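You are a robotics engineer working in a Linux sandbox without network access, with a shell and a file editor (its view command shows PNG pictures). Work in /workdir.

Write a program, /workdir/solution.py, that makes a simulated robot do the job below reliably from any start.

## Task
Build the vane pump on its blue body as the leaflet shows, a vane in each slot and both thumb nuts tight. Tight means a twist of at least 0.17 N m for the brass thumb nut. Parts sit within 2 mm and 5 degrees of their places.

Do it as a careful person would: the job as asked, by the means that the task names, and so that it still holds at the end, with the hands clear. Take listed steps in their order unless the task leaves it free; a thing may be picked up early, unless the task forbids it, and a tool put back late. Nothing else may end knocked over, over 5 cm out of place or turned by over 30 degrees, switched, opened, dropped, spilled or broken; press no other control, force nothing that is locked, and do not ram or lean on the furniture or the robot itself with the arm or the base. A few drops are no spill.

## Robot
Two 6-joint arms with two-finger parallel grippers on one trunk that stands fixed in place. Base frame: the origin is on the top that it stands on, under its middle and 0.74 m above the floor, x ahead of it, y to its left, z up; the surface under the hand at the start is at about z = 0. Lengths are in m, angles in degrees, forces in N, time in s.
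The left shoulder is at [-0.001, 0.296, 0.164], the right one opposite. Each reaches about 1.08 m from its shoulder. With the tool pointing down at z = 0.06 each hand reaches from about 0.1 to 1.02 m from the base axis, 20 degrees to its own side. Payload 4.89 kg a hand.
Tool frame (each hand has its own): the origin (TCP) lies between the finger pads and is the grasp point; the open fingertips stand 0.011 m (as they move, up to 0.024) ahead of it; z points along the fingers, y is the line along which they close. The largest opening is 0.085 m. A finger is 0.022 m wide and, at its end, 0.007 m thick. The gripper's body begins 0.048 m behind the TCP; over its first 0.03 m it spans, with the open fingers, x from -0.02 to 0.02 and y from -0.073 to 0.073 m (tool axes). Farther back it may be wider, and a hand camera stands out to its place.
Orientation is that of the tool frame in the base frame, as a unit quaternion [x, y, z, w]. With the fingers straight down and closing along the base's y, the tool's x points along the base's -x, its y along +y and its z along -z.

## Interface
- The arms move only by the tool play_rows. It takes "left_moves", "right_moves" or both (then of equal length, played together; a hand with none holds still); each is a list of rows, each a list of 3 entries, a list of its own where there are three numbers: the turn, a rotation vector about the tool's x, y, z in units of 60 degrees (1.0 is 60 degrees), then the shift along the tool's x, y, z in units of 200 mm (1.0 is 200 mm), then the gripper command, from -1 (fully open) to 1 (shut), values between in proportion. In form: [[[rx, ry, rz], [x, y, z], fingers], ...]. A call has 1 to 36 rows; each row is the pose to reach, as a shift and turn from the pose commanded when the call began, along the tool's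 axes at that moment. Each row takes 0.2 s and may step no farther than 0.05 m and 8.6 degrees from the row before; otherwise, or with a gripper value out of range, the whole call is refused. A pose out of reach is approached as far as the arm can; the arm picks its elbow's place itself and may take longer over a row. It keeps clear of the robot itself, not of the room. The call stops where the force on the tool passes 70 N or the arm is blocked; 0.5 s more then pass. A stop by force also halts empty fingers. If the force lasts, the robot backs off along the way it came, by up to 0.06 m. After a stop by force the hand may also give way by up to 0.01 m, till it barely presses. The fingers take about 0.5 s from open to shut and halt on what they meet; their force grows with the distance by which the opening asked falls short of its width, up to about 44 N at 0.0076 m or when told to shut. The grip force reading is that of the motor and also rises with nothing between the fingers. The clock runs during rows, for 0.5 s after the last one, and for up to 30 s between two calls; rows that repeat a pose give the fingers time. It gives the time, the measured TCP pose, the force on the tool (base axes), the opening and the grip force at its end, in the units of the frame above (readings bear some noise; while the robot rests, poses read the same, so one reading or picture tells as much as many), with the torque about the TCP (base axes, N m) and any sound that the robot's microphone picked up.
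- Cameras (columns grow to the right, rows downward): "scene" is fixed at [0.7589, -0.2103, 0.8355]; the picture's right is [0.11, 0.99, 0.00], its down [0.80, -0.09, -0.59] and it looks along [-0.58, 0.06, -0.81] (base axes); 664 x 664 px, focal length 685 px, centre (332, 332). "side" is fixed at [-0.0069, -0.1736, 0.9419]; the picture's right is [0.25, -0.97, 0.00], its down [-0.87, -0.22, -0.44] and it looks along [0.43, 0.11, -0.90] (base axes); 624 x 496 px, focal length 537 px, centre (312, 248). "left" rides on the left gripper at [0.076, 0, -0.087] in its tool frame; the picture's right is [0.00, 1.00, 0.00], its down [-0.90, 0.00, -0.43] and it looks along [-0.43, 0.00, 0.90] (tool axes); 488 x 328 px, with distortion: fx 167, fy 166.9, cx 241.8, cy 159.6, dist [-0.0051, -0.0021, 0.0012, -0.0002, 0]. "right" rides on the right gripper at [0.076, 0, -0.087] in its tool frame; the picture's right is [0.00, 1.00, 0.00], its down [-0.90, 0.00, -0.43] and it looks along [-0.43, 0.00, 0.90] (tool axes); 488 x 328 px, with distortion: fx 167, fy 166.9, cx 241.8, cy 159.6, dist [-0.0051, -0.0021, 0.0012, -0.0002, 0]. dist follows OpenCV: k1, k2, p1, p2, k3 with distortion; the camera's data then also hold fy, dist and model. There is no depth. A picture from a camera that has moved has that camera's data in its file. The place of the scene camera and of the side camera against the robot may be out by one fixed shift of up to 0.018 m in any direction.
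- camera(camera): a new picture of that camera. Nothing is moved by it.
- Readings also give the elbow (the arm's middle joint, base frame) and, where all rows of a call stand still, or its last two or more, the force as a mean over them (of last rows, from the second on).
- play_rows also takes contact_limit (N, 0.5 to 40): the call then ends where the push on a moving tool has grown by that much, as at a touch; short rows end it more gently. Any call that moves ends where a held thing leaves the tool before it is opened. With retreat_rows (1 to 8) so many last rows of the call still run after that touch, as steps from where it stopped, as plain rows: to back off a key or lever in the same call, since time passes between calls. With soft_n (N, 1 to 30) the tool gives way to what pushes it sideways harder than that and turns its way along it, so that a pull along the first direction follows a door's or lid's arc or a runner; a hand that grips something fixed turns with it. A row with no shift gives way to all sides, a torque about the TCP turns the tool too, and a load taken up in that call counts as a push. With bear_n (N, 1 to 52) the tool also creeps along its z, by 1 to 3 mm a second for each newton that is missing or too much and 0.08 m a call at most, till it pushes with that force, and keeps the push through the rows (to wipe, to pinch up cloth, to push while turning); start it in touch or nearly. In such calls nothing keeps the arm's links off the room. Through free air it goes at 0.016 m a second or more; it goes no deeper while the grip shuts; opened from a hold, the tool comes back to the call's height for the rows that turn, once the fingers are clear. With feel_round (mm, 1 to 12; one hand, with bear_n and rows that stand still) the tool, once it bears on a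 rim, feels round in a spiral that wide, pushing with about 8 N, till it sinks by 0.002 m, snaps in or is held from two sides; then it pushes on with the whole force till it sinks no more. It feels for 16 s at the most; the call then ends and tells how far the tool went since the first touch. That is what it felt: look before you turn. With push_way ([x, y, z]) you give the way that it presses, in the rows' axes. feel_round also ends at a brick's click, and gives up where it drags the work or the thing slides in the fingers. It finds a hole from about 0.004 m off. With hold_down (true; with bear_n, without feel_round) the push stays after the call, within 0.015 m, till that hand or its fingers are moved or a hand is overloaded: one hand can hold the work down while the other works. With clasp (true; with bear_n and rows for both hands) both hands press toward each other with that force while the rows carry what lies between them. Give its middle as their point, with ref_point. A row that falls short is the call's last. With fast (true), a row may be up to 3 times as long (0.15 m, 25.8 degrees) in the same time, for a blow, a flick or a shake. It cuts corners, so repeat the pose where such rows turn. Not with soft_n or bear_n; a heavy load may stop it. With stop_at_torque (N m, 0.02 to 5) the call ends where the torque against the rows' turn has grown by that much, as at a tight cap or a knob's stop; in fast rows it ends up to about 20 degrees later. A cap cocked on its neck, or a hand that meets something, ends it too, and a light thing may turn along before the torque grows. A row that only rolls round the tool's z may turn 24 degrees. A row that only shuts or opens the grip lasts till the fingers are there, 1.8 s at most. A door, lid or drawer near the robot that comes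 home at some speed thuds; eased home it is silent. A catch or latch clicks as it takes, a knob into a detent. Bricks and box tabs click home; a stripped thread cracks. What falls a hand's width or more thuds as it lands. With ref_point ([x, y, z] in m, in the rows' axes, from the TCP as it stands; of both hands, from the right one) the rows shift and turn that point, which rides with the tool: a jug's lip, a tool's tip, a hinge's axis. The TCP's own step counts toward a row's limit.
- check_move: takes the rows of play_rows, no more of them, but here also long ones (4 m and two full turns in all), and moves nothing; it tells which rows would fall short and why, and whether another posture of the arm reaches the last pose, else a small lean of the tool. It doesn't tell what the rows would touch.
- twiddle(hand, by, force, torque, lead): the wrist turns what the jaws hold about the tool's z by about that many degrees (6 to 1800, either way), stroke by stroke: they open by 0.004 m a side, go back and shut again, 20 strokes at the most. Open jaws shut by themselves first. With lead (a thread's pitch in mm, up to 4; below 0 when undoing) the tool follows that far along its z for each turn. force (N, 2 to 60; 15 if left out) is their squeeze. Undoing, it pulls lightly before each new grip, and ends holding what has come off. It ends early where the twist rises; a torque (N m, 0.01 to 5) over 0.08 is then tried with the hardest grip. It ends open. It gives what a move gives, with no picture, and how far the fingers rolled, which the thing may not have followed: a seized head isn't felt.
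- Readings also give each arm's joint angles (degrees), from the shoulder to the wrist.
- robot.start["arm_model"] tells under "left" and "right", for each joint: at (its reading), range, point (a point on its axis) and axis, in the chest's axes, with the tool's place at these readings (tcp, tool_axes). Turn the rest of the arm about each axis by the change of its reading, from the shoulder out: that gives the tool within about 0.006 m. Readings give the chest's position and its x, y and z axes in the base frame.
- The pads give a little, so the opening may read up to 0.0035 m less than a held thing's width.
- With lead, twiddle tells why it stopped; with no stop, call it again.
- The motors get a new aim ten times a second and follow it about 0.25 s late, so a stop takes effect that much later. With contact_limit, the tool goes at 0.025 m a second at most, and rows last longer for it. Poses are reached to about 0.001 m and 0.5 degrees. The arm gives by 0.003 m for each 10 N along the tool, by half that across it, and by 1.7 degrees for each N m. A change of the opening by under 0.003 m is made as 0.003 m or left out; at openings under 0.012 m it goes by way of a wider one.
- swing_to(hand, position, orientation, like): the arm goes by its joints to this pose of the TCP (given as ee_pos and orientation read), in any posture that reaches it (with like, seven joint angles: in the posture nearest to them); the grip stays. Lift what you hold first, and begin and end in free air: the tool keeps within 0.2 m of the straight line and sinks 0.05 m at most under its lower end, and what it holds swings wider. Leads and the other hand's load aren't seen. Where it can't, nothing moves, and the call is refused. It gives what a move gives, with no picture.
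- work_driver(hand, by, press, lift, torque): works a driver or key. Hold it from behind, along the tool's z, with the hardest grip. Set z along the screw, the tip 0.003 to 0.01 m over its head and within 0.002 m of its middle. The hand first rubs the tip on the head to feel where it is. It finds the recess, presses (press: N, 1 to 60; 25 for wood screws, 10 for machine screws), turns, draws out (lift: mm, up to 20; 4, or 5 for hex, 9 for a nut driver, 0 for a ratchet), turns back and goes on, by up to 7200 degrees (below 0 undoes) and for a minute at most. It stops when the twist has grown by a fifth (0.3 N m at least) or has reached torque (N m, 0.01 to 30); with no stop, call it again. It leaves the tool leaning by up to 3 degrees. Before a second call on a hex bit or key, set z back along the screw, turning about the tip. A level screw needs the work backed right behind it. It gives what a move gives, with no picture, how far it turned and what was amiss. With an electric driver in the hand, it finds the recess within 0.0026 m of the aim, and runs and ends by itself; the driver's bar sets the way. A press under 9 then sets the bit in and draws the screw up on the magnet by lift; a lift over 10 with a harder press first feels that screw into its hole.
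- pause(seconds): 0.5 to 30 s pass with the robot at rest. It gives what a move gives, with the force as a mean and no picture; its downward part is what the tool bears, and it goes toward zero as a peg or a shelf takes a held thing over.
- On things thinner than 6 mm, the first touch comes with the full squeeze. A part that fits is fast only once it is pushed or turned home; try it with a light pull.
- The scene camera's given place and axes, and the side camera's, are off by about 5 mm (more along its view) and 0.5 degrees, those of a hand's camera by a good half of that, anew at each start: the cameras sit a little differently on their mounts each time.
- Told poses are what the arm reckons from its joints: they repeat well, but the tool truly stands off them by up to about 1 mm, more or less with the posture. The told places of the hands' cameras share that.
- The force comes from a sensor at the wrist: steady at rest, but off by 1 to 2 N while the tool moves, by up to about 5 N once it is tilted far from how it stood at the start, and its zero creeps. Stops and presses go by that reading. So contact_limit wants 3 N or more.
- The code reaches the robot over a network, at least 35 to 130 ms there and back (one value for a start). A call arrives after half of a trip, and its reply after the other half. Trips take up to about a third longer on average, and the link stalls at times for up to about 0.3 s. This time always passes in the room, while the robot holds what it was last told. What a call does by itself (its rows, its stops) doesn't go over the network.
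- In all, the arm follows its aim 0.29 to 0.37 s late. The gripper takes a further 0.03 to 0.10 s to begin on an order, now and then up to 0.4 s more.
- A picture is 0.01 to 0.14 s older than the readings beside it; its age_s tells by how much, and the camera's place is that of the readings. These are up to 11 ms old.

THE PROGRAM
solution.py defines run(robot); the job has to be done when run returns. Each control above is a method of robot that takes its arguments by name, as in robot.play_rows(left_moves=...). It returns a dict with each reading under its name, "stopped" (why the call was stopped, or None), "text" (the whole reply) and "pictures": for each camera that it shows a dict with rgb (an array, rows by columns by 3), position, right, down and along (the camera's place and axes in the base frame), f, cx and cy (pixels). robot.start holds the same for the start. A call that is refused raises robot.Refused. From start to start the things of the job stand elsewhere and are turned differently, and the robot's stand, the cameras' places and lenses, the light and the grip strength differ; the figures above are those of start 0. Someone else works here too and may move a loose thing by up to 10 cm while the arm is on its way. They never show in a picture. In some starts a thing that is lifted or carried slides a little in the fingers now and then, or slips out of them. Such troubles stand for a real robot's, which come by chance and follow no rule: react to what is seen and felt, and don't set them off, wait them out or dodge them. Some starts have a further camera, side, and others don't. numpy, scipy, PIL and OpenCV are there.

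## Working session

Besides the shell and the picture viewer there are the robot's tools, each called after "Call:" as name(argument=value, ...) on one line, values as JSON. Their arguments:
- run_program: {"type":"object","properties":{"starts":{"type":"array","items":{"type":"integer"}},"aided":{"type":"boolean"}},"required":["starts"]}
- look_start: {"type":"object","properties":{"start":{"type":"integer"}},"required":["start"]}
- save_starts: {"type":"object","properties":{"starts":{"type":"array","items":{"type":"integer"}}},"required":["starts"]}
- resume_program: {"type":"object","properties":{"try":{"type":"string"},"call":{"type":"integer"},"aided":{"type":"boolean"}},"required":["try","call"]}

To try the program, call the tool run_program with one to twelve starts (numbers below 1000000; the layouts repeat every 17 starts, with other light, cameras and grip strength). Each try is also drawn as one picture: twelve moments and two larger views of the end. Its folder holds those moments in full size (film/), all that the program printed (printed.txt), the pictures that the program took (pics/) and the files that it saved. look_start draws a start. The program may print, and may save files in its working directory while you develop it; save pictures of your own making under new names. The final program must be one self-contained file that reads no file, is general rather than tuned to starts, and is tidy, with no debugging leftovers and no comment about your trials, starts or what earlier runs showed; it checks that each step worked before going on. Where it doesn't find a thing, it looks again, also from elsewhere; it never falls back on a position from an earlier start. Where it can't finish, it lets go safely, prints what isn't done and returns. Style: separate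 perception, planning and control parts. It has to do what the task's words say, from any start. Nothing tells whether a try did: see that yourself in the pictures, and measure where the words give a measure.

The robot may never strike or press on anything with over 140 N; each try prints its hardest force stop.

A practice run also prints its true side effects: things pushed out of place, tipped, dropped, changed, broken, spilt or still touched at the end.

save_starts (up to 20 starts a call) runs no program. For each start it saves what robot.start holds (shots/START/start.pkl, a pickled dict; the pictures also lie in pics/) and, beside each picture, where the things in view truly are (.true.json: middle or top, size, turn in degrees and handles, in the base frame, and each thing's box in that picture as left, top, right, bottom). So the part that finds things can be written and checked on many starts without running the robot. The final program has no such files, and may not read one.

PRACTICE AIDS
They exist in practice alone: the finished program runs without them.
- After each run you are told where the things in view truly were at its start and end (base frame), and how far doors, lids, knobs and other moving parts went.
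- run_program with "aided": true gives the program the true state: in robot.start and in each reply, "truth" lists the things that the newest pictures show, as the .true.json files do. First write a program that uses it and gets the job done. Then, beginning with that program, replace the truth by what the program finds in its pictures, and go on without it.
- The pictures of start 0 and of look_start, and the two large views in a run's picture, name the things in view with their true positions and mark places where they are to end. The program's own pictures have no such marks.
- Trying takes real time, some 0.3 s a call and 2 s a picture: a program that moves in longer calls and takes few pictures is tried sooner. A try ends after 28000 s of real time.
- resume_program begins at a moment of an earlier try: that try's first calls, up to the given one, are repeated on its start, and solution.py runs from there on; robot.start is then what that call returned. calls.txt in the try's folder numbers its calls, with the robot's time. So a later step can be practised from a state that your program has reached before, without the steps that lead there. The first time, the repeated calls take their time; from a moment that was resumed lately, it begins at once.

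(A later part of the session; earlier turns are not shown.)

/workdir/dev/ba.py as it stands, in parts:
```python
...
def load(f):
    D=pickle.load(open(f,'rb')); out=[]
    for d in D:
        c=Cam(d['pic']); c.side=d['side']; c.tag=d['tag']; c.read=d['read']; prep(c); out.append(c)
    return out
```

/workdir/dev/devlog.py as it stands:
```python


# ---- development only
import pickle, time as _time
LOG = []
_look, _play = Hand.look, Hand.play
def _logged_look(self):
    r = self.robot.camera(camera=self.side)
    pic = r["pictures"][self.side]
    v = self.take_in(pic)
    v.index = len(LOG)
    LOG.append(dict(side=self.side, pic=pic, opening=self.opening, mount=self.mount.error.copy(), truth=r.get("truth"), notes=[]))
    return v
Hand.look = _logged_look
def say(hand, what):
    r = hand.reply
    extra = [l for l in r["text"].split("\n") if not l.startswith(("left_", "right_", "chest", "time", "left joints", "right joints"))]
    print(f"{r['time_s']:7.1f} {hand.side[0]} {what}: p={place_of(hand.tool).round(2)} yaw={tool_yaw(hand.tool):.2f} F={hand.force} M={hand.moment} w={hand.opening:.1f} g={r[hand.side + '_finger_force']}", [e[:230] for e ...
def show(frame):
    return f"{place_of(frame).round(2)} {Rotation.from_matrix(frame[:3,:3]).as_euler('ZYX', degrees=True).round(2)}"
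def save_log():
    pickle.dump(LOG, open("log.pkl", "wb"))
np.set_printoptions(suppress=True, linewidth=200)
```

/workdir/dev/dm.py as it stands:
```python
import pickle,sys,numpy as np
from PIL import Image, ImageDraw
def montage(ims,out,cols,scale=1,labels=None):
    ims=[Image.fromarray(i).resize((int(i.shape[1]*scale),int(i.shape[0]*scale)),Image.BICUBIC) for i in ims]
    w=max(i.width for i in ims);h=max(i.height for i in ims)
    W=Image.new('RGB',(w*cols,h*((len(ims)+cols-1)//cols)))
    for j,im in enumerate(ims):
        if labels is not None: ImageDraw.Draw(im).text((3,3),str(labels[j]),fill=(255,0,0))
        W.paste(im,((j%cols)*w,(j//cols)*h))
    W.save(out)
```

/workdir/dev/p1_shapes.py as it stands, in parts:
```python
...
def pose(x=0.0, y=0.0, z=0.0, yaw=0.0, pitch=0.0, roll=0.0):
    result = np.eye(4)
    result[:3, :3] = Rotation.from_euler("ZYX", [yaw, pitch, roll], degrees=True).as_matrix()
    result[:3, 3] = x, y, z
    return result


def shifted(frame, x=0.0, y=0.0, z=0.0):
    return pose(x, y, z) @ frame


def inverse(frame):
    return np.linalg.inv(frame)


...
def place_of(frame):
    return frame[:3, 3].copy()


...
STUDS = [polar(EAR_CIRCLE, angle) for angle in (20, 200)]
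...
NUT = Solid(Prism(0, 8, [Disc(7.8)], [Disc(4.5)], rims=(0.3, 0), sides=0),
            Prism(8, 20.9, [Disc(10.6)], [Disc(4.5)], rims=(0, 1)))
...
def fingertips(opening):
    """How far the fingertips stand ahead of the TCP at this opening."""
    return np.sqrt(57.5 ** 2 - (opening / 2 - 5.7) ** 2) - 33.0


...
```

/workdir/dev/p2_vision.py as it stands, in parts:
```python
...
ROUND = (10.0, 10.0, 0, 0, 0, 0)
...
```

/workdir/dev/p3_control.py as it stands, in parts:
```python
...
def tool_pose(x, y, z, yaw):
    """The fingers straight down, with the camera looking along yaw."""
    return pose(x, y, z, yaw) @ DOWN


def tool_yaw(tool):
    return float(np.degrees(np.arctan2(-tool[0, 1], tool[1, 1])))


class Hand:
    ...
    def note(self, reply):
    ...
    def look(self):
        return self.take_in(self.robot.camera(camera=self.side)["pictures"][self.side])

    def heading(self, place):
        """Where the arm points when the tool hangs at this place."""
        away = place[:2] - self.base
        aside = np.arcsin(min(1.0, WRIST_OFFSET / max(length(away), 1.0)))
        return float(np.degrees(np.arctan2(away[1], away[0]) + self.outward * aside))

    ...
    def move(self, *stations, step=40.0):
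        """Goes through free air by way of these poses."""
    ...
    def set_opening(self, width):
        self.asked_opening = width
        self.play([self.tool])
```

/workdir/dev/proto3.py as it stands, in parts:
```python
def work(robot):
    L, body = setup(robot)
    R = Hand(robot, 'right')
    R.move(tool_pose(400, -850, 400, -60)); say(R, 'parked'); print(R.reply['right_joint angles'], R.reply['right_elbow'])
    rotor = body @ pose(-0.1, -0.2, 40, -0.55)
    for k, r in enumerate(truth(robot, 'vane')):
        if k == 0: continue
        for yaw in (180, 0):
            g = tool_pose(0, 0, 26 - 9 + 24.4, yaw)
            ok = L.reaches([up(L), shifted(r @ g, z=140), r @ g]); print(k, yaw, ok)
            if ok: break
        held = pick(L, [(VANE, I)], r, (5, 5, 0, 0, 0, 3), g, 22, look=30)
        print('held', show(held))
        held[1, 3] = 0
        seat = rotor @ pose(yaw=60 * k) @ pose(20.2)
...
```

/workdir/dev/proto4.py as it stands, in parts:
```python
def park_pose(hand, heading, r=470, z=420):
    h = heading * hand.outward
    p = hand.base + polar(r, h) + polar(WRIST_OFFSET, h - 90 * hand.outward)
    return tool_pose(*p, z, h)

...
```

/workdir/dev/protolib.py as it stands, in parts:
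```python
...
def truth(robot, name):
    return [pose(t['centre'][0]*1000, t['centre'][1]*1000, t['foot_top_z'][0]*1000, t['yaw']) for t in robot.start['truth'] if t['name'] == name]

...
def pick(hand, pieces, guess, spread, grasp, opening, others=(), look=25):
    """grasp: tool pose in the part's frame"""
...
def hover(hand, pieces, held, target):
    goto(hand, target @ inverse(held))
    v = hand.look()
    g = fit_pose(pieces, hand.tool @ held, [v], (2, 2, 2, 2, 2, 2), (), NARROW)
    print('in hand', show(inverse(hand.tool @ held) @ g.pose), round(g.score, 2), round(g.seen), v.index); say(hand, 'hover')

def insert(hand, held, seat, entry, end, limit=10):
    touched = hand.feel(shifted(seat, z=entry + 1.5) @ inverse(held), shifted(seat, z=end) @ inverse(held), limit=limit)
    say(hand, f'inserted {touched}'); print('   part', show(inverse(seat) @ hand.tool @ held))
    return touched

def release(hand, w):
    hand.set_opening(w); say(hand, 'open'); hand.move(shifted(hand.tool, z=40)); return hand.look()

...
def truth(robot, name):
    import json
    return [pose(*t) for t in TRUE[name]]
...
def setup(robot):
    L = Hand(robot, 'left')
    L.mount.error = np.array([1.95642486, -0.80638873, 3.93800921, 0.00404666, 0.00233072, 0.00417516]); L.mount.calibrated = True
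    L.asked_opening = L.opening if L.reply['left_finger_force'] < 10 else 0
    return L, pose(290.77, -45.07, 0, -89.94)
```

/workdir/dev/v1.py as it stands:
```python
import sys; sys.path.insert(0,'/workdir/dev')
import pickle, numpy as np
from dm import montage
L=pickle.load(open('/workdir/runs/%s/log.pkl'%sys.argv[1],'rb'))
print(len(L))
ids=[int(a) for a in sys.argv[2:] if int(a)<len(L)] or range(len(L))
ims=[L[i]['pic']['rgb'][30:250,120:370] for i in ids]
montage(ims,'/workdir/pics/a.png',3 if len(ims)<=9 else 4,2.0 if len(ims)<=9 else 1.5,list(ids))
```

Call:
run_program(starts=[0])

```text
start 0: the program ran to its end; ended at 107 s after 641 calls; force stops 0; side effects: none; picture: runs/014_start0/film.png
truly, at the start (base frame, m): pump dowel middle [0.374, -0.204, 0.029], turned 159.0 degrees; pump dowel middle [0.34, -0.293, 0.029], turned 159.0 degrees; hex drive shaft middle [0.357, -0.248, 0.053], turned -111.0 degrees; slotted rotor middle [0.313, 0.189, 0.013], turned 164.0 degrees; carbon vane middle [0.294, -0.173, 0.018], turned -111.0 degrees; carbon vane middle [0.277, -0.218, 0.018], turned -111.0 degrees; carbon vane middle [0.26, -0.263, 0.018], turned -111.0 degrees; carbon vane middle [0.329, -0.187, 0.018], turned -111.0 degrees; carbon vane middle [0.312, -0.231, 0.018], turned -111.0 degrees; carbon vane middle [0.295, -0.276, 0.018], turned -111.0 degrees; black cam ring middle [0.153, 0.052, 0.013], turned 166.0 degrees; pump cover middle [0.419, 0.072, 0.013], turned 28.0 degrees; brass thumb nut middle [0.299, 0.094, 0.011], turned -134.0 degrees; brass thumb nut middle [0.256, -0.362, 0.011], turned -28.0 degrees; vane pump leaflet middle [0.628, -0.084, 0.133], turned -89.0 degrees; bright steel gear middle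 [0.35, -0.44, 0.006], turned -91.0 degrees
truly, at the end (base frame, m): pump dowel middle [0.374, -0.204, 0.029], turned 159.0 degrees; pump dowel middle [0.34, -0.293, 0.029], turned 159.0 degrees; hex drive shaft middle [0.357, -0.248, 0.053], turned -111.0 degrees; slotted rotor middle [0.313, 0.189, 0.013], turned 164.0 degrees; carbon vane middle [0.294, -0.173, 0.018], turned -111.0 degrees; carbon vane middle [0.277, -0.218, 0.018], turned -111.0 degrees; carbon vane middle [0.26, -0.263, 0.018], turned -111.0 degrees; carbon vane middle [0.329, -0.187, 0.018], turned -111.0 degrees; carbon vane middle [0.312, -0.231, 0.018], turned -111.0 degrees; carbon vane middle [0.295, -0.276, 0.018], turned -111.0 degrees; black cam ring middle [0.153, 0.052, 0.013], turned 166.0 degrees; pump cover middle [0.419, 0.072, 0.013], turned 28.0 degrees; brass thumb nut middle [0.299, 0.094, 0.011], turned -134.0 degrees; brass thumb nut middle [0.256, -0.362, 0.011], turned -28.0 degrees; vane holder middle [0.32, -0.234, 0.007], turned -111.0 degrees; vane pump leaflet middle [0.628, -0.084, 0.133], turned -89.0 degrees
right arm, own side
y: [-420, -370, -320, -270, -220, -170, -120, -70] rel yaws (0, 90, 170, -90)
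  60 bbbb bbbb bbbb bbbb bbjb ##j# ##j# b#j#
 100 bbbb bbbb bbbb bbbb bbjb ##j# ##j# ##j#
 140 bbbb bbbb bbbb bbjb bbjb ##j# ##j# ##j#
 180 bbbb bbbb bbbb bbbb bbjb ##j# ##j# ##j#
 220 bbbb bbbb bbbb bbbb ##j# ##j# ##j# ##j#
 260 bbbb bbbb bbbb #### ##j# ##j# ##j# ##j#
 300 bbbb #### #### #### ##j# ##j# ##j# ##j#
 340 #### #### #### #### ##j# ##j# ##j# ##j#
 380 #### #### #### #### ##j# ##j# ##j# ##j#
park 90 [-90.3, -2.2, 0.0, 81.3, 78.9, 89.9, -0.1] [0.1918, -0.8889, 0.4204] [0.0671, -0.4041, 0.5891]
y: [-420, -370, -320, -270, -220, -170, -120, -70] rel yaws (0, 170)
  60 oo oo oo #o ## ## ## ##
 100 oo oo oo #o ## ## ## ##
 140 oo oo oo #o ## ## ## ##
 180 oo oo oo #o ## ## ## ##
 220 oo oo oo #o ## ## ## ##
 260 oo oo oo ## ## ## ## ##
 300 oo oo oo ## ## ## ## ##
park 115 [-115.1, -2.0, 0.0, 81.2, 79.2, 90.0, -0.2] [-0.0184, -0.9023, 0.4199] [0.073, -0.4091, 0.589]
y: [-420, -370, -320, -270, -220, -170, -120, -70] rel yaws (0, 170)
  60 oo oo oo #o ## ## ## ##
 100 oo oo oo #o ## ## ## ##
 140 oo oo oo ## ## ## ## ##
 180 oo oo oo ## ## ## ## ##
 220 oo oo #o ## ## ## ## ##
 260 oo oo ## ## ## ## ## ##
 300 oo o# ## ## ## ## ## ##
park 140 [-140.1, -2.2, 0.0, 81.6, 79.7, 90.1, -0.1] [-0.2145, -0.8243, 0.4197] [0.0771, -0.4149, 0.5891]
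y: [-420, -370, -320, -270, -220, -170, -120, -70] rel yaws (0, 170)
  60 oo oo oo #o ## ## ## ##
 100 oo oo oo #o ## ## ## ##
 140 oo oo oo ## ## ## ## ##
 180 oo oo bb ## ## ## ## ##
 220 oo ## ## ## ## ## ## ##
 260 o# ## ## ## ## ## ## ##
 300 ## ## ## ## ## ## ## ##
```

```bash
cd /workdir; cat runs/014_start0/printed.txt
```

```text
right arm, own side
y: [-420, -370, -320, -270, -220, -170, -120, -70] rel yaws (0, 90, 170, -90)
  60 bbbb bbbb bbbb bbbb bbjb ##j# ##j# b#j#
 100 bbbb bbbb bbbb bbbb bbjb ##j# ##j# ##j#
 140 bbbb bbbb bbbb bbjb bbjb ##j# ##j# ##j#
 180 bbbb bbbb bbbb bbbb bbjb ##j# ##j# ##j#
 220 bbbb bbbb bbbb bbbb ##j# ##j# ##j# ##j#
 260 bbbb bbbb bbbb #### ##j# ##j# ##j# ##j#
 300 bbbb #### #### #### ##j# ##j# ##j# ##j#
 340 #### #### #### #### ##j# ##j# ##j# ##j#
 380 #### #### #### #### ##j# ##j# ##j# ##j#
park 90 [-90.3, -2.2, 0.0, 81.3, 78.9, 89.9, -0.1] [0.1918, -0.8889, 0.4204] [0.0671, -0.4041, 0.5891]
y: [-420, -370, -320, -270, -220, -170, -120, -70] rel yaws (0, 170)
  60 oo oo oo #o ## ## ## ##
 100 oo oo oo #o ## ## ## ##
 140 oo oo oo #o ## ## ## ##
 180 oo oo oo #o ## ## ## ##
 220 oo oo oo #o ## ## ## ##
 260 oo oo oo ## ## ## ## ##
 300 oo oo oo ## ## ## ## ##
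park 115 [-115.1, -2.0, 0.0, 81.2, 79.2, 90.0, -0.2] [-0.0184, -0.9023, 0.4199] [0.073, -0.4091, 0.589]
y: [-420, -370, -320, -270, -220, -170, -120, -70] rel yaws (0, 170)
  60 oo oo oo #o ## ## ## ##
 100 oo oo oo #o ## ## ## ##
 140 oo oo oo ## ## ## ## ##
 180 oo oo oo ## ## ## ## ##
 220 oo oo #o ## ## ## ## ##
 260 oo oo ## ## ## ## ## ##
 300 oo o# ## ## ## ## ## ##
park 140 [-140.1, -2.2, 0.0, 81.6, 79.7, 90.1, -0.1] [-0.2145, -0.8243, 0.4197] [0.0771, -0.4149, 0.5891]
y: [-420, -370, -320, -270, -220, -170, -120, -70] rel yaws (0, 170)
  60 oo oo oo #o ## ## ## ##
 100 oo oo oo #o ## ## ## ##
 140 oo oo oo ## ## ## ## ##
 180 oo oo bb ## ## ## ## ##
 220 oo ## ## ## ## ## ## ##
 260 o# ## ## ## ## ## ## ##
 300 ## ## ## ## ## ## ## ##
```

```bash
cd /workdir; cat > dev/lay.py <<'E'
import json,glob,numpy as np,pickle
T={}
for s in range(17):
    th={}
    for f in glob.glob(f'shots/{s}/pics/*.true.json'):
        for t in json.load(open(f))['things']: th[(t['name'],tuple(t['centre']))]=t
    T[s]=list(th.values())
if __name__=='__main__':
  for s in range(17):
    st=pickle.load(open(f'shots/{s}/start.pkl','rb'))
    out=[]
    for t in T[s]:
        c=np.array(t['centre'][:2])*1000
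        d=min(np.linalg.norm(c-[60,420]),np.linalg.norm(c-[60,-420]))
        if d<262 and any(k in t['name'] for k in ('pump','vane','shaft','rotor','ring','thumb')): out.append(f"{t['name'].split()[-1]}{c.round().astype(int).tolist()}:{d:.0f}")
    print(s,st['chest position'],st['arm_model']['left']['point'][0],' '.join(out))
E
python dev/lay.py; python - <<'E'
import sys; sys.path.insert(0,'/workdir/dev')
import pickle, numpy as np
from dm import montage
from PIL import Image
L=pickle.load(open('/workdir/runs/014_start0/log.pkl','rb'))
ims=[np.rot90(L[-1]['pic']['rgb'],2)]+[np.array(Image.open(f'/workdir/shots/{s}/pics/000_scene.png').convert('RGB'))[:330] for s in (1,2,3,5,6,9,11,14)]
montage(ims,'/workdir/pics/a.png',3,0.7,['hand',1,2,3,5,6,9,11,14])
E
```

```text
0 [0.0001, 0.0, 0.1639] [0.06, 0.42, 0.0] vane[260, -263]:254 nut[256, -362]:204
1 [-0.0001, -0.0002, 0.1638] [0.06, 0.42, 0.0] rotor[181, 240]:217 nut[243, -322]:208
2 [-0.0, -0.0001, 0.164] [0.06, 0.42, 0.0] rotor[243, 382]:187 ring[57, 161]:259
3 [0.0001, -0.0, 0.1639] [0.06, 0.42, 0.0] dowel[288, 358]:236 dowel[251, 269]:243 shaft[269, 314]:234 vane[209, 391]:152 vane[190, 347]:149 vane[172, 303]:162 vane[244, 377]:189 vane[225, 332]:187 vane[206, 288]:197 ring[50, 663]:243
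4 [0.0001, 0.0001, 0.1638] [0.06, 0.42, 0.0] rotor[182, 321]:157
5 [0.0001, -0.0, 0.164] [0.06, 0.42, 0.0] rotor[182, 287]:180
6 [0.0001, -0.0001, 0.164] [0.06, 0.42, 0.0] cover[267, 341]:222
7 [0.0, -0.0001, 0.164] [0.06, 0.42, 0.0] rotor[187, 261]:203
8 [-0.0, -0.0001, 0.1639] [0.06, 0.42, 0.0] rotor[268, 287]:247
9 [0.0, 0.0001, 0.1641] [0.06, 0.42, 0.0] dowel[265, -269]:255 vane[180, -220]:233 vane[179, -268]:193 vane[218, -221]:254 vane[217, -269]:218 cover[111, 285]:144
10 [0.0001, 0.0002, 0.164] [0.06, 0.42, 0.0] dowel[256, -278]:242 shaft[235, -234]:255 vane[137, -228]:207 vane[158, -272]:178 vane[178, -315]:158 vane[171, -212]:236 vane[192, -255]:211 vane[213, -298]:196
11 [-0.0, 0.0001, 0.164] [0.06, 0.42, 0.0] ring[119, 168]:259
12 [-0.0001, -0.0, 0.164] [0.06, 0.42, 0.0] ring[300, 321]:260
13 [0.0001, -0.0001, 0.1641] [0.06, 0.42, 0.0] 
14 [0.0001, -0.0001, 0.164] [0.06, 0.42, 0.0] dowel[285, -295]:257 rotor[85, 270]:152 vane[170, -235]:215 vane[187, -280]:189 vane[204, -325]:173 vane[206, -222]:246 vane[223, -267]:224 vane[240, -312]:210
15 [-0.0001, 0.0001, 0.1642] [0.06, 0.42, 0.0] vane[153, -187]:251 vane[190, -195]:260 ring[146, 273]:170
16 [-0.0001, -0.0001, 0.1639] [0.06, 0.42, 0.0] ring[266, 352]:217
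```

View /workdir/pics/a.png

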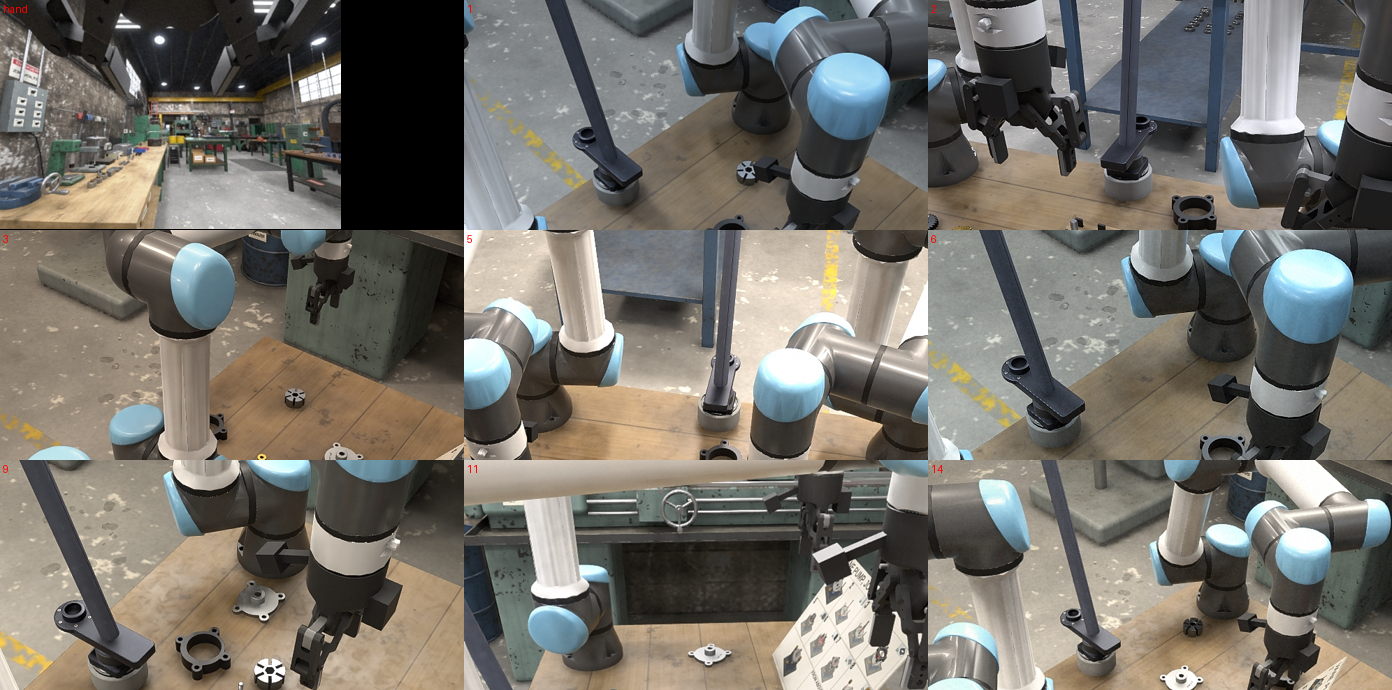

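```bash
cd /workdir/dev; python - <<'E'
s=open('proto3.py').read()
s=s.replace("R.move(tool_pose(400, -850, 400, -60));","R.move(*[park_pose(R, h) for h in range(70, 141, 10)]);").replace("if k == 0: continue","if k < 2: continue")
p=open('proto4.py').read()
open('protolib.py','a').write(p[:p.index('def why')])
open('proto3.py','w').write(s)
E
tail -5 ../runs/013_start0/calls.txt; cat p1_shapes.py p2_vision.py p3_control.py devlog.py protolib.py proto3.py > ../solution.py
```

```text
172 255.2 s camera
173 255.3 s check_move
174 255.4 s check_move
175 256.6 s play_rows
176 260.2 s play_rows
```

Call:
resume_program(try="013_start0", call=174)

```text
start 0: the program ran to its end; ended at 386 s after 90 calls; force stops 0; side effects: none; picture: runs/015_start0/film.png
truly, at the start (base frame, m): pump dowel middle [0.374, -0.204, 0.029], turned 159.0 degrees; pump dowel middle [0.34, -0.293, 0.029], turned 159.0 degrees; hex drive shaft middle [0.357, -0.248, 0.053], turned -111.0 degrees; slotted rotor middle [0.313, 0.189, 0.013], turned 164.0 degrees; carbon vane middle [0.294, -0.173, 0.018], turned -111.0 degrees; carbon vane middle [0.277, -0.218, 0.018], turned -111.0 degrees; carbon vane middle [0.26, -0.263, 0.018], turned -111.0 degrees; carbon vane middle [0.329, -0.187, 0.018], turned -111.0 degrees; carbon vane middle [0.312, -0.231, 0.018], turned -111.0 degrees; carbon vane middle [0.295, -0.276, 0.018], turned -111.0 degrees; black cam ring middle [0.153, 0.052, 0.013], turned 166.0 degrees; pump cover middle [0.419, 0.072, 0.013], turned 28.0 degrees; brass thumb nut middle [0.299, 0.094, 0.011], turned -134.0 degrees; brass thumb nut middle [0.256, -0.362, 0.011], turned -28.0 degrees; vane pump leaflet middle [0.628, -0.084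, 0.133], turned -89.0 degrees; bright steel gear middle [0.35, -0.44, 0.006], turned -91.0 degrees
truly, at the end (base frame, m): pump dowel middle [0.333, -0.029, 0.05], turned 158.0 degrees; pump dowel middle [0.253, -0.071, 0.05], turned 159.0 degrees; hex drive shaft middle [0.29, -0.045, 0.056], turned -90.0 degrees; slotted rotor middle [0.29, -0.045, 0.053], turned 150.0 degrees; carbon vane middle [0.29, -0.025, 0.053], turned -90.0 degrees; black cam ring middle [0.293, -0.045, 0.053], turned -90.0 degrees; pump cover middle [0.293, -0.045, 0.079], turned -90.0 degrees; brass thumb nut middle [0.299, 0.094, 0.011], turned -134.0 degrees; brass thumb nut middle [0.256, -0.362, 0.011], turned -28.0 degrees; vane holder middle [0.32, -0.234, 0.007], turned -111.0 degrees; vane pump leaflet middle [0.628, -0.084, 0.133], turned -89.0 degrees; yellow brass gear middle [0.255, -0.44, 0.006], turned -93.0 degrees; bright steel gear middle [0.35, -0.44, 0.006], turned -91.0 degrees
nd [-0.44  0.18  0.31] [ 0.02 -0.04  0.  ] 0.57 8 14
  322.9 l hover: p=[273.47 -34.02 115.58] yaw=-30.82 F=[-1.   0.2  0.1] M=[-0.01 -0.15 -0.01] w=4.8 g=41.3 
  325.4 l inserted False: p=[272.73 -34.    92.97] yaw=-30.85 F=[-0.2 -0.6  0.1] M=[ 0.1  -0.03 -0.01] w=4.8 g=41.3 
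   part [ 0.43 -0.2  11.8 ] [-0.11 -0.21 -0.06]
  326.7 l open: p=[272.76 -33.98  93.  ] yaw=-30.85 F=[-0.2 -0.5  0.1] M=[ 0.08 -0.03  0.  ] w=16.0 g=0.1 
5 180 True
seen [ 294.98 -277.01    5.  ] [-111.42    0.      0.  ] 0.56 47 17
  336.9 l down False: p=[ 296.06 -276.81   46.48] yaw=68.40 F=[-0.1  0.4  0.2] M=[-0.03 -0.04  0.  ] w=22.1 g=0.1 
  338.1 l shut: p=[ 295.36 -277.51   46.58] yaw=68.40 F=[-0.5 -0.2  2.7] M=[0.02 0.01 0.  ] w=4.8 g=41.3 
gripped [ 295.19 -277.14    5.  ] [-111.39    0.      0.  ] 0.23 10 18
  339.8 l lifted: p=[ 295.31 -277.21   60.78] yaw=68.40 F=[-1.1  0.1 -0.3] M=[ 0.01 -0.17 -0.03] w=4.8 g=41.3 
held [-0.64 -0.21 41.59] [  -0.15   -0.38 -179.73]
in hand [ 0.27  0.05 -0.02] [0.01 0.2  0.  ] 0.63 10 19
  343.2 l hover: p=[272.29 -55.13 115.82] yaw=29.50 F=[-0.9 -0.4  0.1] M=[ 0.08 -0.14  0.01] w=4.8 g=40.8 
  345.7 l inserted False: p=[273.3  -55.    93.47] yaw=29.18 F=[-0.5 -0.1  0.2] M=[ 0.03 -0.08  0.  ] w=4.8 g=40.7 
   part [-0.49  0.04 11.88] [-0.18 -0.15  0.02]
  347.0 l open: p=[273.29 -55.04  93.35] yaw=29.18 F=[-0.7  0.2  0.1] M=[ 0.  -0.1  0. ] w=16.0 g=0.0 
seen [420.79  69.16   0.  ] [27.67  0.    0.  ] 0.75 340 25
  369.8 l down False: p=[421.13  69.12  36.82] yaw=-0.11 F=[-0.4  0.   0.4] M=[ 0.02 -0.07  0.  ] w=50.1 g=0.1 
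  371.6 l shut: p=[421.13  69.12  36.72] yaw=-0.11 F=[-1.3 -0.1  0.6] M=[ 0.   -0.17  0.  ] w=28.0 g=43.2 
gripped [420.52  69.1    0.  ] [27.71  0.    0.  ] 0.73 227 26
  373.5 l lifted: p=[420.96  69.41  51.82] yaw=-0.11 F=[-0.7  0.2 -1.6] M=[-0.02 -0.1  -0.01] w=28.0 g=43.5 
held [ 0.58 -0.1  36.71] [152.23  -0.04 179.77]
in hand [ 0.17 -0.02  0.09] [-0.08 -0.34  0.03] 0.8 227 27
  378.6 l hover: p=[290.3  -45.01 146.66] yaw=-117.71 F=[-0.2  0.2 -1. ] M=[-0.01 -0.04  0.02] w=28.0 g=43.0 
  383.3 l inserted True: p=[289.88 -45.97 103.42] yaw=-117.74 F=[-1.2  0.9  3.1] M=[0.22 0.03 0.  ] w=28.0 g=43.3 ["stopped in row 18 (left hand): the force on the tool changed by as much as was asked; the commanded pose now lies on the row's line, as far along as the tool got"]
   part [ 0.3  -0.48  0.71] [-0.02  0.12  0.12]
  384.6 l open: p=[289.91 -45.99 103.42] yaw=-117.74 F=[-0.6  0.1  0.4] M=[ 0.   -0.1  -0.01] w=50.1 g=0.1
```

```bash
cd /workdir; cut -c1-150 runs/015_start0/printed.txt | grep -v -E "lifted|open:|hover|down False"; tail -1 runs/015_start0/calls.txt; python dev/v1.py 015_start0 2 3 4 5 6 9 10 11 22 23 24 25 26 27 28 29
```

```text
  261.3 r parked: p=[-214.1  -821.58  422.26] yaw=-140.27 F=[ 0.  -0.1 -0.3] M=[0.03 0.   0.  ] w=85.1 g=0.1 
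[-140.2, -2.3, 0.0, 81.3, 79.0, 90.3, 0.1] [0.0779, -0.414, 0.5889]
2 180 True
seen [ 259.17 -263.33    5.  ] [-111.63    0.      0.  ] 0.49 48 2
  271.4 l shut: p=[ 259.65 -263.68   46.6 ] yaw=68.40 F=[-0.6 -0.2 -0.1] M=[ 0.04 -0.07 -0.01] w=4.8 g=41.2 
gripped [ 259.12 -263.37    5.  ] [-111.63    0.      0.  ] 0.15 9 3
held [-0.54  0.99 41.71] [  -0.     -0.3  -179.87]
in hand [-0.16 -0.04  0.22] [ 0.01 -0.08 -0.01] 0.53 10 4
  283.4 l inserted False: p=[309.03 -34.93  92.9 ] yaw=-150.82 F=[-0.8  0.1  0.5] M=[ 0.   -0.1   0.01] w=4.8 g=41.4 
   part [ 0.57 -0.52 11.19] [-0.32 -0.12 -0.1 ]
3 180 False
3 0 True
seen [ 330.4  -186.55    5.  ] [-111.5    0.     0. ] 0.54 42 7
  294.6 l shut: p=[ 330.14 -186.93   46.01] yaw=-111.35 F=[-0.4  0.1  0.4] M=[ 0.   -0.06  0.01] w=4.8 g=41.7 
gripped [ 330.51 -186.45    5.  ] [-111.51    0.      0.  ] 0.3 11 8
held [ 0.51  0.   41.06] [-179.89    0.11  179.81]
in hand [ 0.17 -0.16  0.19] [ 0.01  0.07 -0.01] 0.71 11 9
  302.0 l inserted False: p=[290.42 -25.24  92.93] yaw=-90.16 F=[-0.3 -0.1  0.2] M=[ 0.04 -0.04  0.01] w=4.8 g=40.9 
   part [-0.03 -0.32 11.87] [ 0.22 -0.11 -0.19]
4 180 True
seen [ 311.81 -231.93    5.  ] [-111.77    0.      0.  ] 0.58 43 12
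  316.4 l shut: p=[ 311.39 -232.35   46.27] yaw=67.98 F=[-0.3 -0.2  0.4] M=[ 0.04 -0.06  0.  ] w=4.8 g=41.6 
gripped [ 311.72 -232.15    5.  ] [-111.77    0.      0.  ] 0.19 9 13
held [-0.43 -0.09 41.16] [ -0.26   0.04 179.66]
in hand [-0.44  0.18  0.31] [ 0.02 -0.04  0.  ] 0.57 8 14
  325.4 l inserted False: p=[272.73 -34.    92.97] yaw=-30.85 F=[-0.2 -0.6  0.1] M=[ 0.1  -0.03 -0.01] w=4.8 g=41.3 
   part [ 0.43 -0.2  11.8 ] [-0.11 -0.21 -0.06]
5 180 True
seen [ 294.98 -277.01    5.  ] [-111.42    0.      0.  ] 0.56 47 17
  338.1 l shut: p=[ 295.36 -277.51   46.58] yaw=68.40 F=[-0.5 -0.2  2.7] M=[0.02 0.01 0.  ] w=4.8 g=41.3 
gripped [ 295.19 -277.14    5.  ] [-111.39    0.      0.  ] 0.23 10 18
held [-0.64 -0.21 41.59] [  -0.15   -0.38 -179.73]
in hand [ 0.27  0.05 -0.02] [0.01 0.2  0.  ] 0.63 10 19
  345.7 l inserted False: p=[273.3  -55.    93.47] yaw=29.18 F=[-0.5 -0.1  0.2] M=[ 0.03 -0.08  0.  ] w=4.8 g=40.7 
   part [-0.49  0.04 11.88] [-0.18 -0.15  0.02]
seen [420.79  69.16   0.  ] [27.67  0.    0.  ] 0.75 340 25
  371.6 l shut: p=[421.13  69.12  36.72] yaw=-0.11 F=[-1.3 -0.1  0.6] M=[ 0.   -0.17  0.  ] w=28.0 g=43.2 
gripped [420.52  69.1    0.  ] [27.71  0.    0.  ] 0.73 227 26
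held [ 0.58 -0.1  36.71] [152.23  -0.04 179.77]
in hand [ 0.17 -0.02  0.09] [-0.08 -0.34  0.03] 0.8 227 27
  383.3 l inserted True: p=[289.88 -45.97 103.42] yaw=-117.74 F=[-1.2  0.9  3.1] M=[0.22 0.03 0.  ] w=28.0 g=43.3 ["stopped in row 18 (left hand): the
   part [ 0.3  -0.48  0.71] [-0.02  0.12  0.12]
264 385.8 s camera
30
```

```bash
cd /workdir; python dev/v1.py 015_start0 2 3 4 5 6 9 22 23 24 26 28 29
```

```text
30
```

View /workdir/pics/a.png

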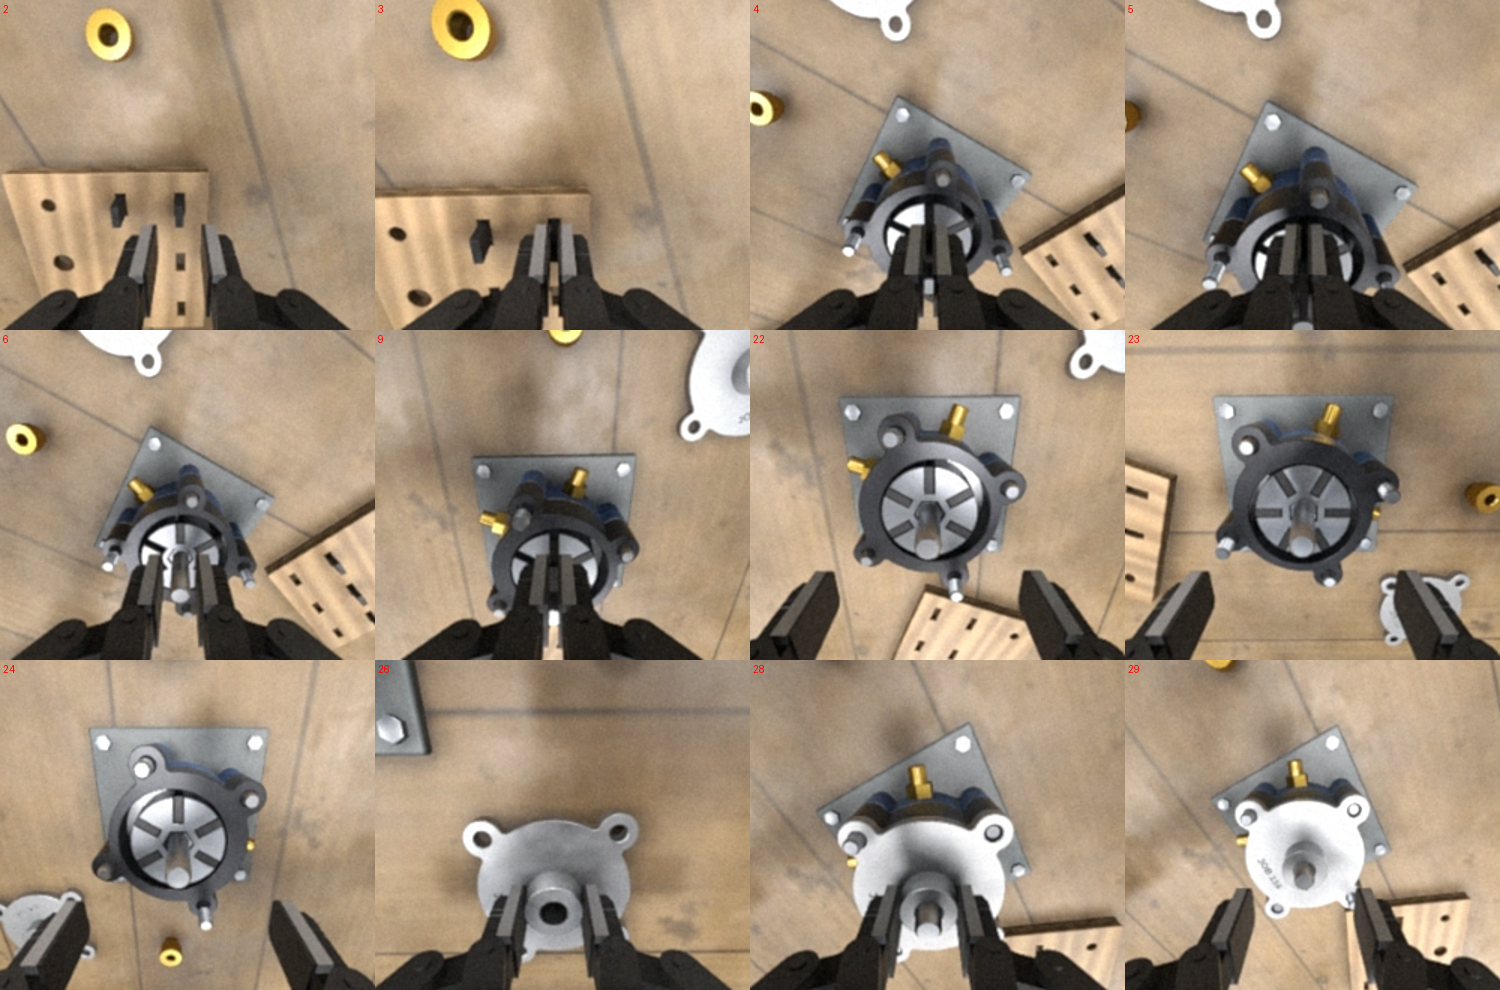

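```bash
cd /workdir/dev; cat > proto3.py <<'E'
def work(robot):
    L, body = setup(robot)
    for k, r in enumerate(truth(robot, 'nut')):
        h = L.heading(place_of(r))
        held = pick(L, [(NUT, I)], r, ROUND, tool_pose(0, 0, 20.9 - 12 + fingertips(21.2), h), 45, look=40)
        print('held', show(held))
        seat = body @ pose(*STUDS[k], 86)
        seat = seat @ pose(yaw=L.heading(place_of(seat)) - tool_yaw(seat @ inverse(held)))
        hover(L, [(NUT, I)], held, shifted(seat, z=6))
        insert(L, held, seat, 0, -14, limit=5)
        L.look()
        for n in range(4):
            r = L.note(robot.twiddle(hand='left', by=720 if k == 0 else 1800, lead=1.25, torque=0.3)); say(L, 'twiddle'); print(r['text'].split('\n')[-4:], [k for k in r if not k.startswith(('left_', 'right_'))])
            L.asked_opening = L.opening
            L.look()
        release(L, 45)
E
cat p1_shapes.py p2_vision.py p3_control.py devlog.py protolib.py proto3.py > ../solution.py
```

```text
(no output)
```

Call:
resume_program(try="015_start0", call=264)

```text
start 0: the program ran to its end; ended at 607 s after 47 calls; force stops 0; side effects: none; picture: runs/016_start0/film.png
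truly, at the start (base frame, m): pump dowel middle [0.374, -0.204, 0.029], turned 159.0 degrees; pump dowel middle [0.34, -0.293, 0.029], turned 159.0 degrees; hex drive shaft middle [0.357, -0.248, 0.053], turned -111.0 degrees; slotted rotor middle [0.313, 0.189, 0.013], turned 164.0 degrees; carbon vane middle [0.294, -0.173, 0.018], turned -111.0 degrees; carbon vane middle [0.277, -0.218, 0.018], turned -111.0 degrees; carbon vane middle [0.26, -0.263, 0.018], turned -111.0 degrees; carbon vane middle [0.329, -0.187, 0.018], turned -111.0 degrees; carbon vane middle [0.312, -0.231, 0.018], turned -111.0 degrees; carbon vane middle [0.295, -0.276, 0.018], turned -111.0 degrees; black cam ring middle [0.153, 0.052, 0.013], turned 166.0 degrees; pump cover middle [0.419, 0.072, 0.013], turned 28.0 degrees; brass thumb nut middle [0.299, 0.094, 0.011], turned -134.0 degrees; brass thumb nut middle [0.256, -0.362, 0.011], turned -28.0 degrees; vane pump leaflet middle [0.628, -0.084, 0.133], turned -89.0 degrees; bright steel gear middle [0.35, -0.44, 0.006], turned -91.0 degrees
truly, at the end (base frame, m): pump dowel middle [0.253, -0.071, 0.05], turned 159.0 degrees; hex drive shaft middle [0.29, -0.045, 0.056], turned -90.0 degrees; slotted rotor middle [0.29, -0.045, 0.053], turned 150.0 degrees; carbon vane middle [0.308, -0.035, 0.053], turned 30.0 degrees; carbon vane middle [0.29, -0.025, 0.053], turned -90.0 degrees; carbon vane middle [0.273, -0.035, 0.053], turned 150.0 degrees; carbon vane middle [0.273, -0.055, 0.053], turned -152.0 degrees; black cam ring middle [0.293, -0.045, 0.053], turned -90.0 degrees; pump cover middle [0.293, -0.045, 0.079], turned -90.0 degrees; brass thumb nut middle [0.306, -0.088, 0.086], turned -160.0 degrees; brass thumb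 nut middle [0.229, -0.308, 0.011], turned -27.0 degrees; vane holder middle [0.32, -0.234, 0.007], turned -111.0 degrees; vane pump leaflet middle [0.628, -0.084, 0.133], turned -89.0 degrees
=-66.17 F=[-1.4  0.1  0.2] M=[ 0.01 -0.22 -0.01] w=0.0 g=35.3 
held [-0.29  0.1  32.99] [113.78  -0.11 179.94]
in hand [0. 0. 0.] [-0.  0.  0.] 0.0 0 12
  592.1 l hover: p=[275.21  -2.15 123.68] yaw=-46.79 F=[-1.1 -0.1  0.3] M=[ 0.01 -0.17  0.02] w=0.0 g=35.4 
  594.6 l inserted True: p=[275.37  -2.25 109.3 ] yaw=-46.77 F=[-1.6 -0.4  1. ] M=[ 0.   -0.21  0.02] w=0.0 g=35.3 ["stopped in row 8 (left hand): the force on the tool changed by as much as was asked; the commanded pose now lies on the row's line, as far along as the tool got"]
   part [ 0.43 -0.13 -9.7 ] [-0.11  0.13  0.27]
  597.0 l twiddle: p=[275.36  -2.15 109.38] yaw=-46.77 F=[-1.3  0.   0.6] M=[ 0.02 -0.2   0.02] w=0.0 g=35.3 ['fingers rolled: 0.0', 'strokes: 0', 'stopped: the jaws are shut, and hold nothing']
['chest axes: [[1.0, 0.0, 0.0], [0.0, 1.0, 0.0], [0.0, 0.0, 1.0]]', 'fingers rolled: 0.0', 'strokes: 0', 'stopped: the jaws are shut, and hold nothing'] ['stopped', 'text', 'time_s', 'chest position', 'chest axes', 'fingers rolled', 'strokes', 'pictures']
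  599.4 l twiddle: p=[275.39  -2.16 109.34] yaw=-46.77 F=[-1.3  0.2  0.8] M=[ 0.   -0.2   0.02] w=0.0 g=35.6 ['fingers rolled: 0.0', 'strokes: 0', 'stopped: the jaws are shut, and hold nothing']
['chest axes: [[1.0, 0.0, 0.0], [0.0, 1.0, 0.0], [0.0, 0.0, 1.0]]', 'fingers rolled: 0.0', 'strokes: 0', 'stopped: the jaws are shut, and hold nothing'] ['stopped', 'text', 'time_s', 'chest position', 'chest axes', 'fingers rolled', 'strokes', 'pictures']
  601.8 l twiddle: p=[275.39  -2.15 109.31] yaw=-46.77 F=[-1.3  0.2  0.8] M=[-0.01 -0.22  0.01] w=0.0 g=35.3 ['fingers rolled: 0.0', 'strokes: 0', 'stopped: the jaws are shut, and hold nothing']
['chest axes: [[1.0, 0.0, 0.0], [0.0, 1.0, 0.0], [0.0, 0.0, 1.0]]', 'fingers rolled: 0.0', 'strokes: 0', 'stopped: the jaws are shut, and hold nothing'] ['stopped', 'text', 'time_s', 'chest position', 'chest axes', 'fingers rolled', 'strokes', 'pictures']
  604.2 l twiddle: p=[275.36  -2.14 109.33] yaw=-46.77 F=[-1.4 -0.1  1. ] M=[ 0.02 -0.23  0.02] w=0.0 g=35.7 ['fingers rolled: 0.0', 'strokes: 0', 'stopped: the jaws are shut, and hold nothing']
['chest axes: [[1.0, 0.0, 0.0], [0.0, 1.0, 0.0], [0.0, 0.0, 1.0]]', 'fingers rolled: 0.0', 'strokes: 0', 'stopped: the jaws are shut, and hold nothing'] ['stopped', 'text', 'time_s', 'chest position', 'chest axes', 'fingers rolled', 'strokes', 'pictures']
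  605.7 l open: p=[275.47  -2.06 109.59] yaw=-46.77 F=[-1.5 -0.2  0.3] M=[ 0.05 -0.23  0.02] w=45.6 g=0.1
```

```bash
cd /workdir; cut -c1-700 runs/016_start0/printed.txt | grep -v "^\['" ; tail -1 runs/016_start0/calls.txt; python dev/v1.py 016_start0 1 2 3 4 5 6 7 8 9 13 14 15
```

```text
seen [300.02  94.21   0.  ] [0. 0. 0.] 0.87 55 1
  394.0 l down False: p=[299.9   93.87  33.41] yaw=-34.55 F=[-1.   0.1  0.7] M=[ 0.01 -0.13  0.01] w=45.1 g=0.1 
  395.9 l shut: p=[299.8   93.87  33.41] yaw=-34.55 F=[-0.9  0.1  0.4] M=[ 0.   -0.12  0.  ] w=21.6 g=43.5 
gripped [299.53  94.15   0.  ] [0. 0. 0.] 0.91 37 2
  397.6 l lifted: p=[300.69  93.95  47.95] yaw=-34.55 F=[-0.9 -0.3 -0.5] M=[ 0.07 -0.14 -0.01] w=21.6 g=43.8 
held [ 0.23 -0.06 33.52] [ 145.37    0.03 -179.93]
in hand [-0.04  0.13  0.27] [ 0.   -0.4  -0.42] 0.74 37 3
  400.8 l hover: p=[306.99 -88.04 124.74] yaw=-50.08 F=[-0.8  0.   0. ] M=[ 0.01 -0.12  0.  ] w=21.6 g=44.2 
  402.7 l inserted True: p=[306.49 -88.1  116.45] yaw=-50.57 F=[-1.1 -0.3  0.7] M=[ 0.09 -0.12 -0.01] w=21.6 g=43.7 ["stopped in row 6 (left hand): the force on the tool changed by as much as was asked; the commanded pose now lies on the row's line, as far along as the tool got"]
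   part [-0.25 -0.19 -3.07] [-0.11  0.23 -0.12]
  453.3 l twiddle: p=[306.45 -88.11 114.16] yaw=-50.57 F=[-0.7  0.   0.6] M=[ 0.02 -0.1  -0.01] w=32.8 g=0.1 ['fingers rolled: 720.0', 'strokes: 6']
  505.6 l twiddle: p=[306.65 -87.93 111.95] yaw=-50.32 F=[-0.3 -0.4  0.1] M=[ 0.08 -0.06  0.  ] w=31.9 g=0.1 ['fingers rolled: 720.0', 'strokes: 6']
  563.5 l twiddle: p=[306.   -87.22 109.77] yaw=-49.19 F=[-0.8 -0.4  0.1] M=[ 0.08 -0.13  0.  ] w=31.9 g=0.0 ['fingers rolled: 691.0', 'strokes: 7', 'stopped: the twist at the wrist rose to the torque asked for']
  574.9 l twiddle: p=[305.79 -87.44 109.87] yaw=-53.08 F=[-0.3 -0.4  0.1] M=[ 0.09 -0.07  0.01] w=31.9 g=0.1 ['fingers rolled: 0.0', 'strokes: 2', 'stopped: the twist at the wrist rose to the torque asked for']
  576.2 l open: p=[305.83 -87.44 109.77] yaw=-53.08 F=[-0.4 -0.3  0.1] M=[ 0.07 -0.08  0.02] w=45.1 g=0.1 
seen [ 256.43 -362.17    0.  ] [0. 0. 0.] 0.03 55 10
  584.9 l down False: p=[ 255.96 -362.21   32.78] yaw=-66.17 F=[-0.8 -0.3  0.2] M=[ 0.06 -0.14  0.02] w=45.1 g=0.1 
  586.2 l shut: p=[ 255.96 -362.11   32.78] yaw=-66.17 F=[-0.9 -0.3  0.3] M=[ 0.07 -0.15  0.02] w=0.0 g=35.2 
gripped [ 256.43 -362.17    0.  ] [0. 0. 0.] 0.0 0 11
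  587.9 l lifted: p=[ 256.07 -361.92   47.71] yaw=-66.17 F=[-1.4  0.1  0.2] M=[ 0.01 -0.22 -0.01] w=0.0 g=35.3 
held [-0.29  0.1  32.99] [113.78  -0.11 179.94]
in hand [0. 0. 0.] [-0.  0.  0.] 0.0 0 12
  592.1 l hover: p=[275.21  -2.15 123.68] yaw=-46.79 F=[-1.1 -0.1  0.3] M=[ 0.01 -0.17  0.02] w=0.0 g=35.4 
  594.6 l inserted True: p=[275.37  -2.25 109.3 ] yaw=-46.77 F=[-1.6 -0.4  1. ] M=[ 0.   -0.21  0.02] w=0.0 g=35.3 ["stopped in row 8 (left hand): the force on the tool changed by as much as was asked; the commanded pose now lies on the row's line, as far along as the tool got"]
   part [ 0.43 -0.13 -9.7 ] [-0.11  0.13  0.27]
  597.0 l twiddle: p=[275.36  -2.15 109.38] yaw=-46.77 F=[-1.3  0.   0.6] M=[ 0.02 -0.2   0.02] w=0.0 g=35.3 ['fingers rolled: 0.0', 'strokes: 0', 'stopped: the jaws are shut, and hold nothing']
  599.4 l twiddle: p=[275.39  -2.16 109.34] yaw=-46.77 F=[-1.3  0.2  0.8] M=[ 0.   -0.2   0.02] w=0.0 g=35.6 ['fingers rolled: 0.0', 'strokes: 0', 'stopped: the jaws are shut, and hold nothing']
  601.8 l twiddle: p=[275.39  -2.15 109.31] yaw=-46.77 F=[-1.3  0.2  0.8] M=[-0.01 -0.22  0.01] w=0.0 g=35.3 ['fingers rolled: 0.0', 'strokes: 0', 'stopped: the jaws are shut, and hold nothing']
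  604.2 l twiddle: p=[275.36  -2.14 109.33] yaw=-46.77 F=[-1.4 -0.1  1. ] M=[ 0.02 -0.23  0.02] w=0.0 g=35.7 ['fingers rolled: 0.0', 'strokes: 0', 'stopped: the jaws are shut, and hold nothing']
  605.7 l open: p=[275.47  -2.06 109.59] yaw=-46.77 F=[-1.5 -0.2  0.3] M=[ 0.05 -0.23  0.02] w=45.6 g=0.1 
311 607.0 s camera
19
```

```bash
cd /workdir/dev; sed -n '276,290p' ../runs/016_start0/calls.txt; cat > proto3.py <<'E'
def work(robot):
    L, body = setup(robot)
    L.set_opening(0); say(L, 'shut')
    for k in range(14):
        L.note(robot.play_rows(left_moves=[[[0, 0, (1 if k < 8 else 4) / 60], [0, 0, 0], 1]] * 3)); say(L, f'turn {k}')
    L.set_opening(32); say(L, 'open')
    L.look()
    L.set_opening(0); say(L, 'shut')
    for k in range(10):
        L.note(robot.play_rows(left_moves=[[[0, 0, -1 / 60], [0, 0, 0], 1]] * 3)); say(L, f'back {k}')
    L.set_opening(32); say(L, 'open')
E
cat p1_shapes.py p2_vision.py p3_control.py devlog.py protolib.py proto3.py > ../solution.py
```

```text
276 402.7 s play_rows
277 402.8 s camera
278 453.3 s twiddle
279 453.4 s camera
280 505.6 s twiddle
281 505.8 s camera
282 563.5 s twiddle
283 563.6 s camera
284 574.9 s twiddle
285 575.0 s camera
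286 576.2 s play_rows
287 577.4 s play_rows
288 577.5 s camera
289 578.5 s play_rows
290 581.9 s play_rows
```

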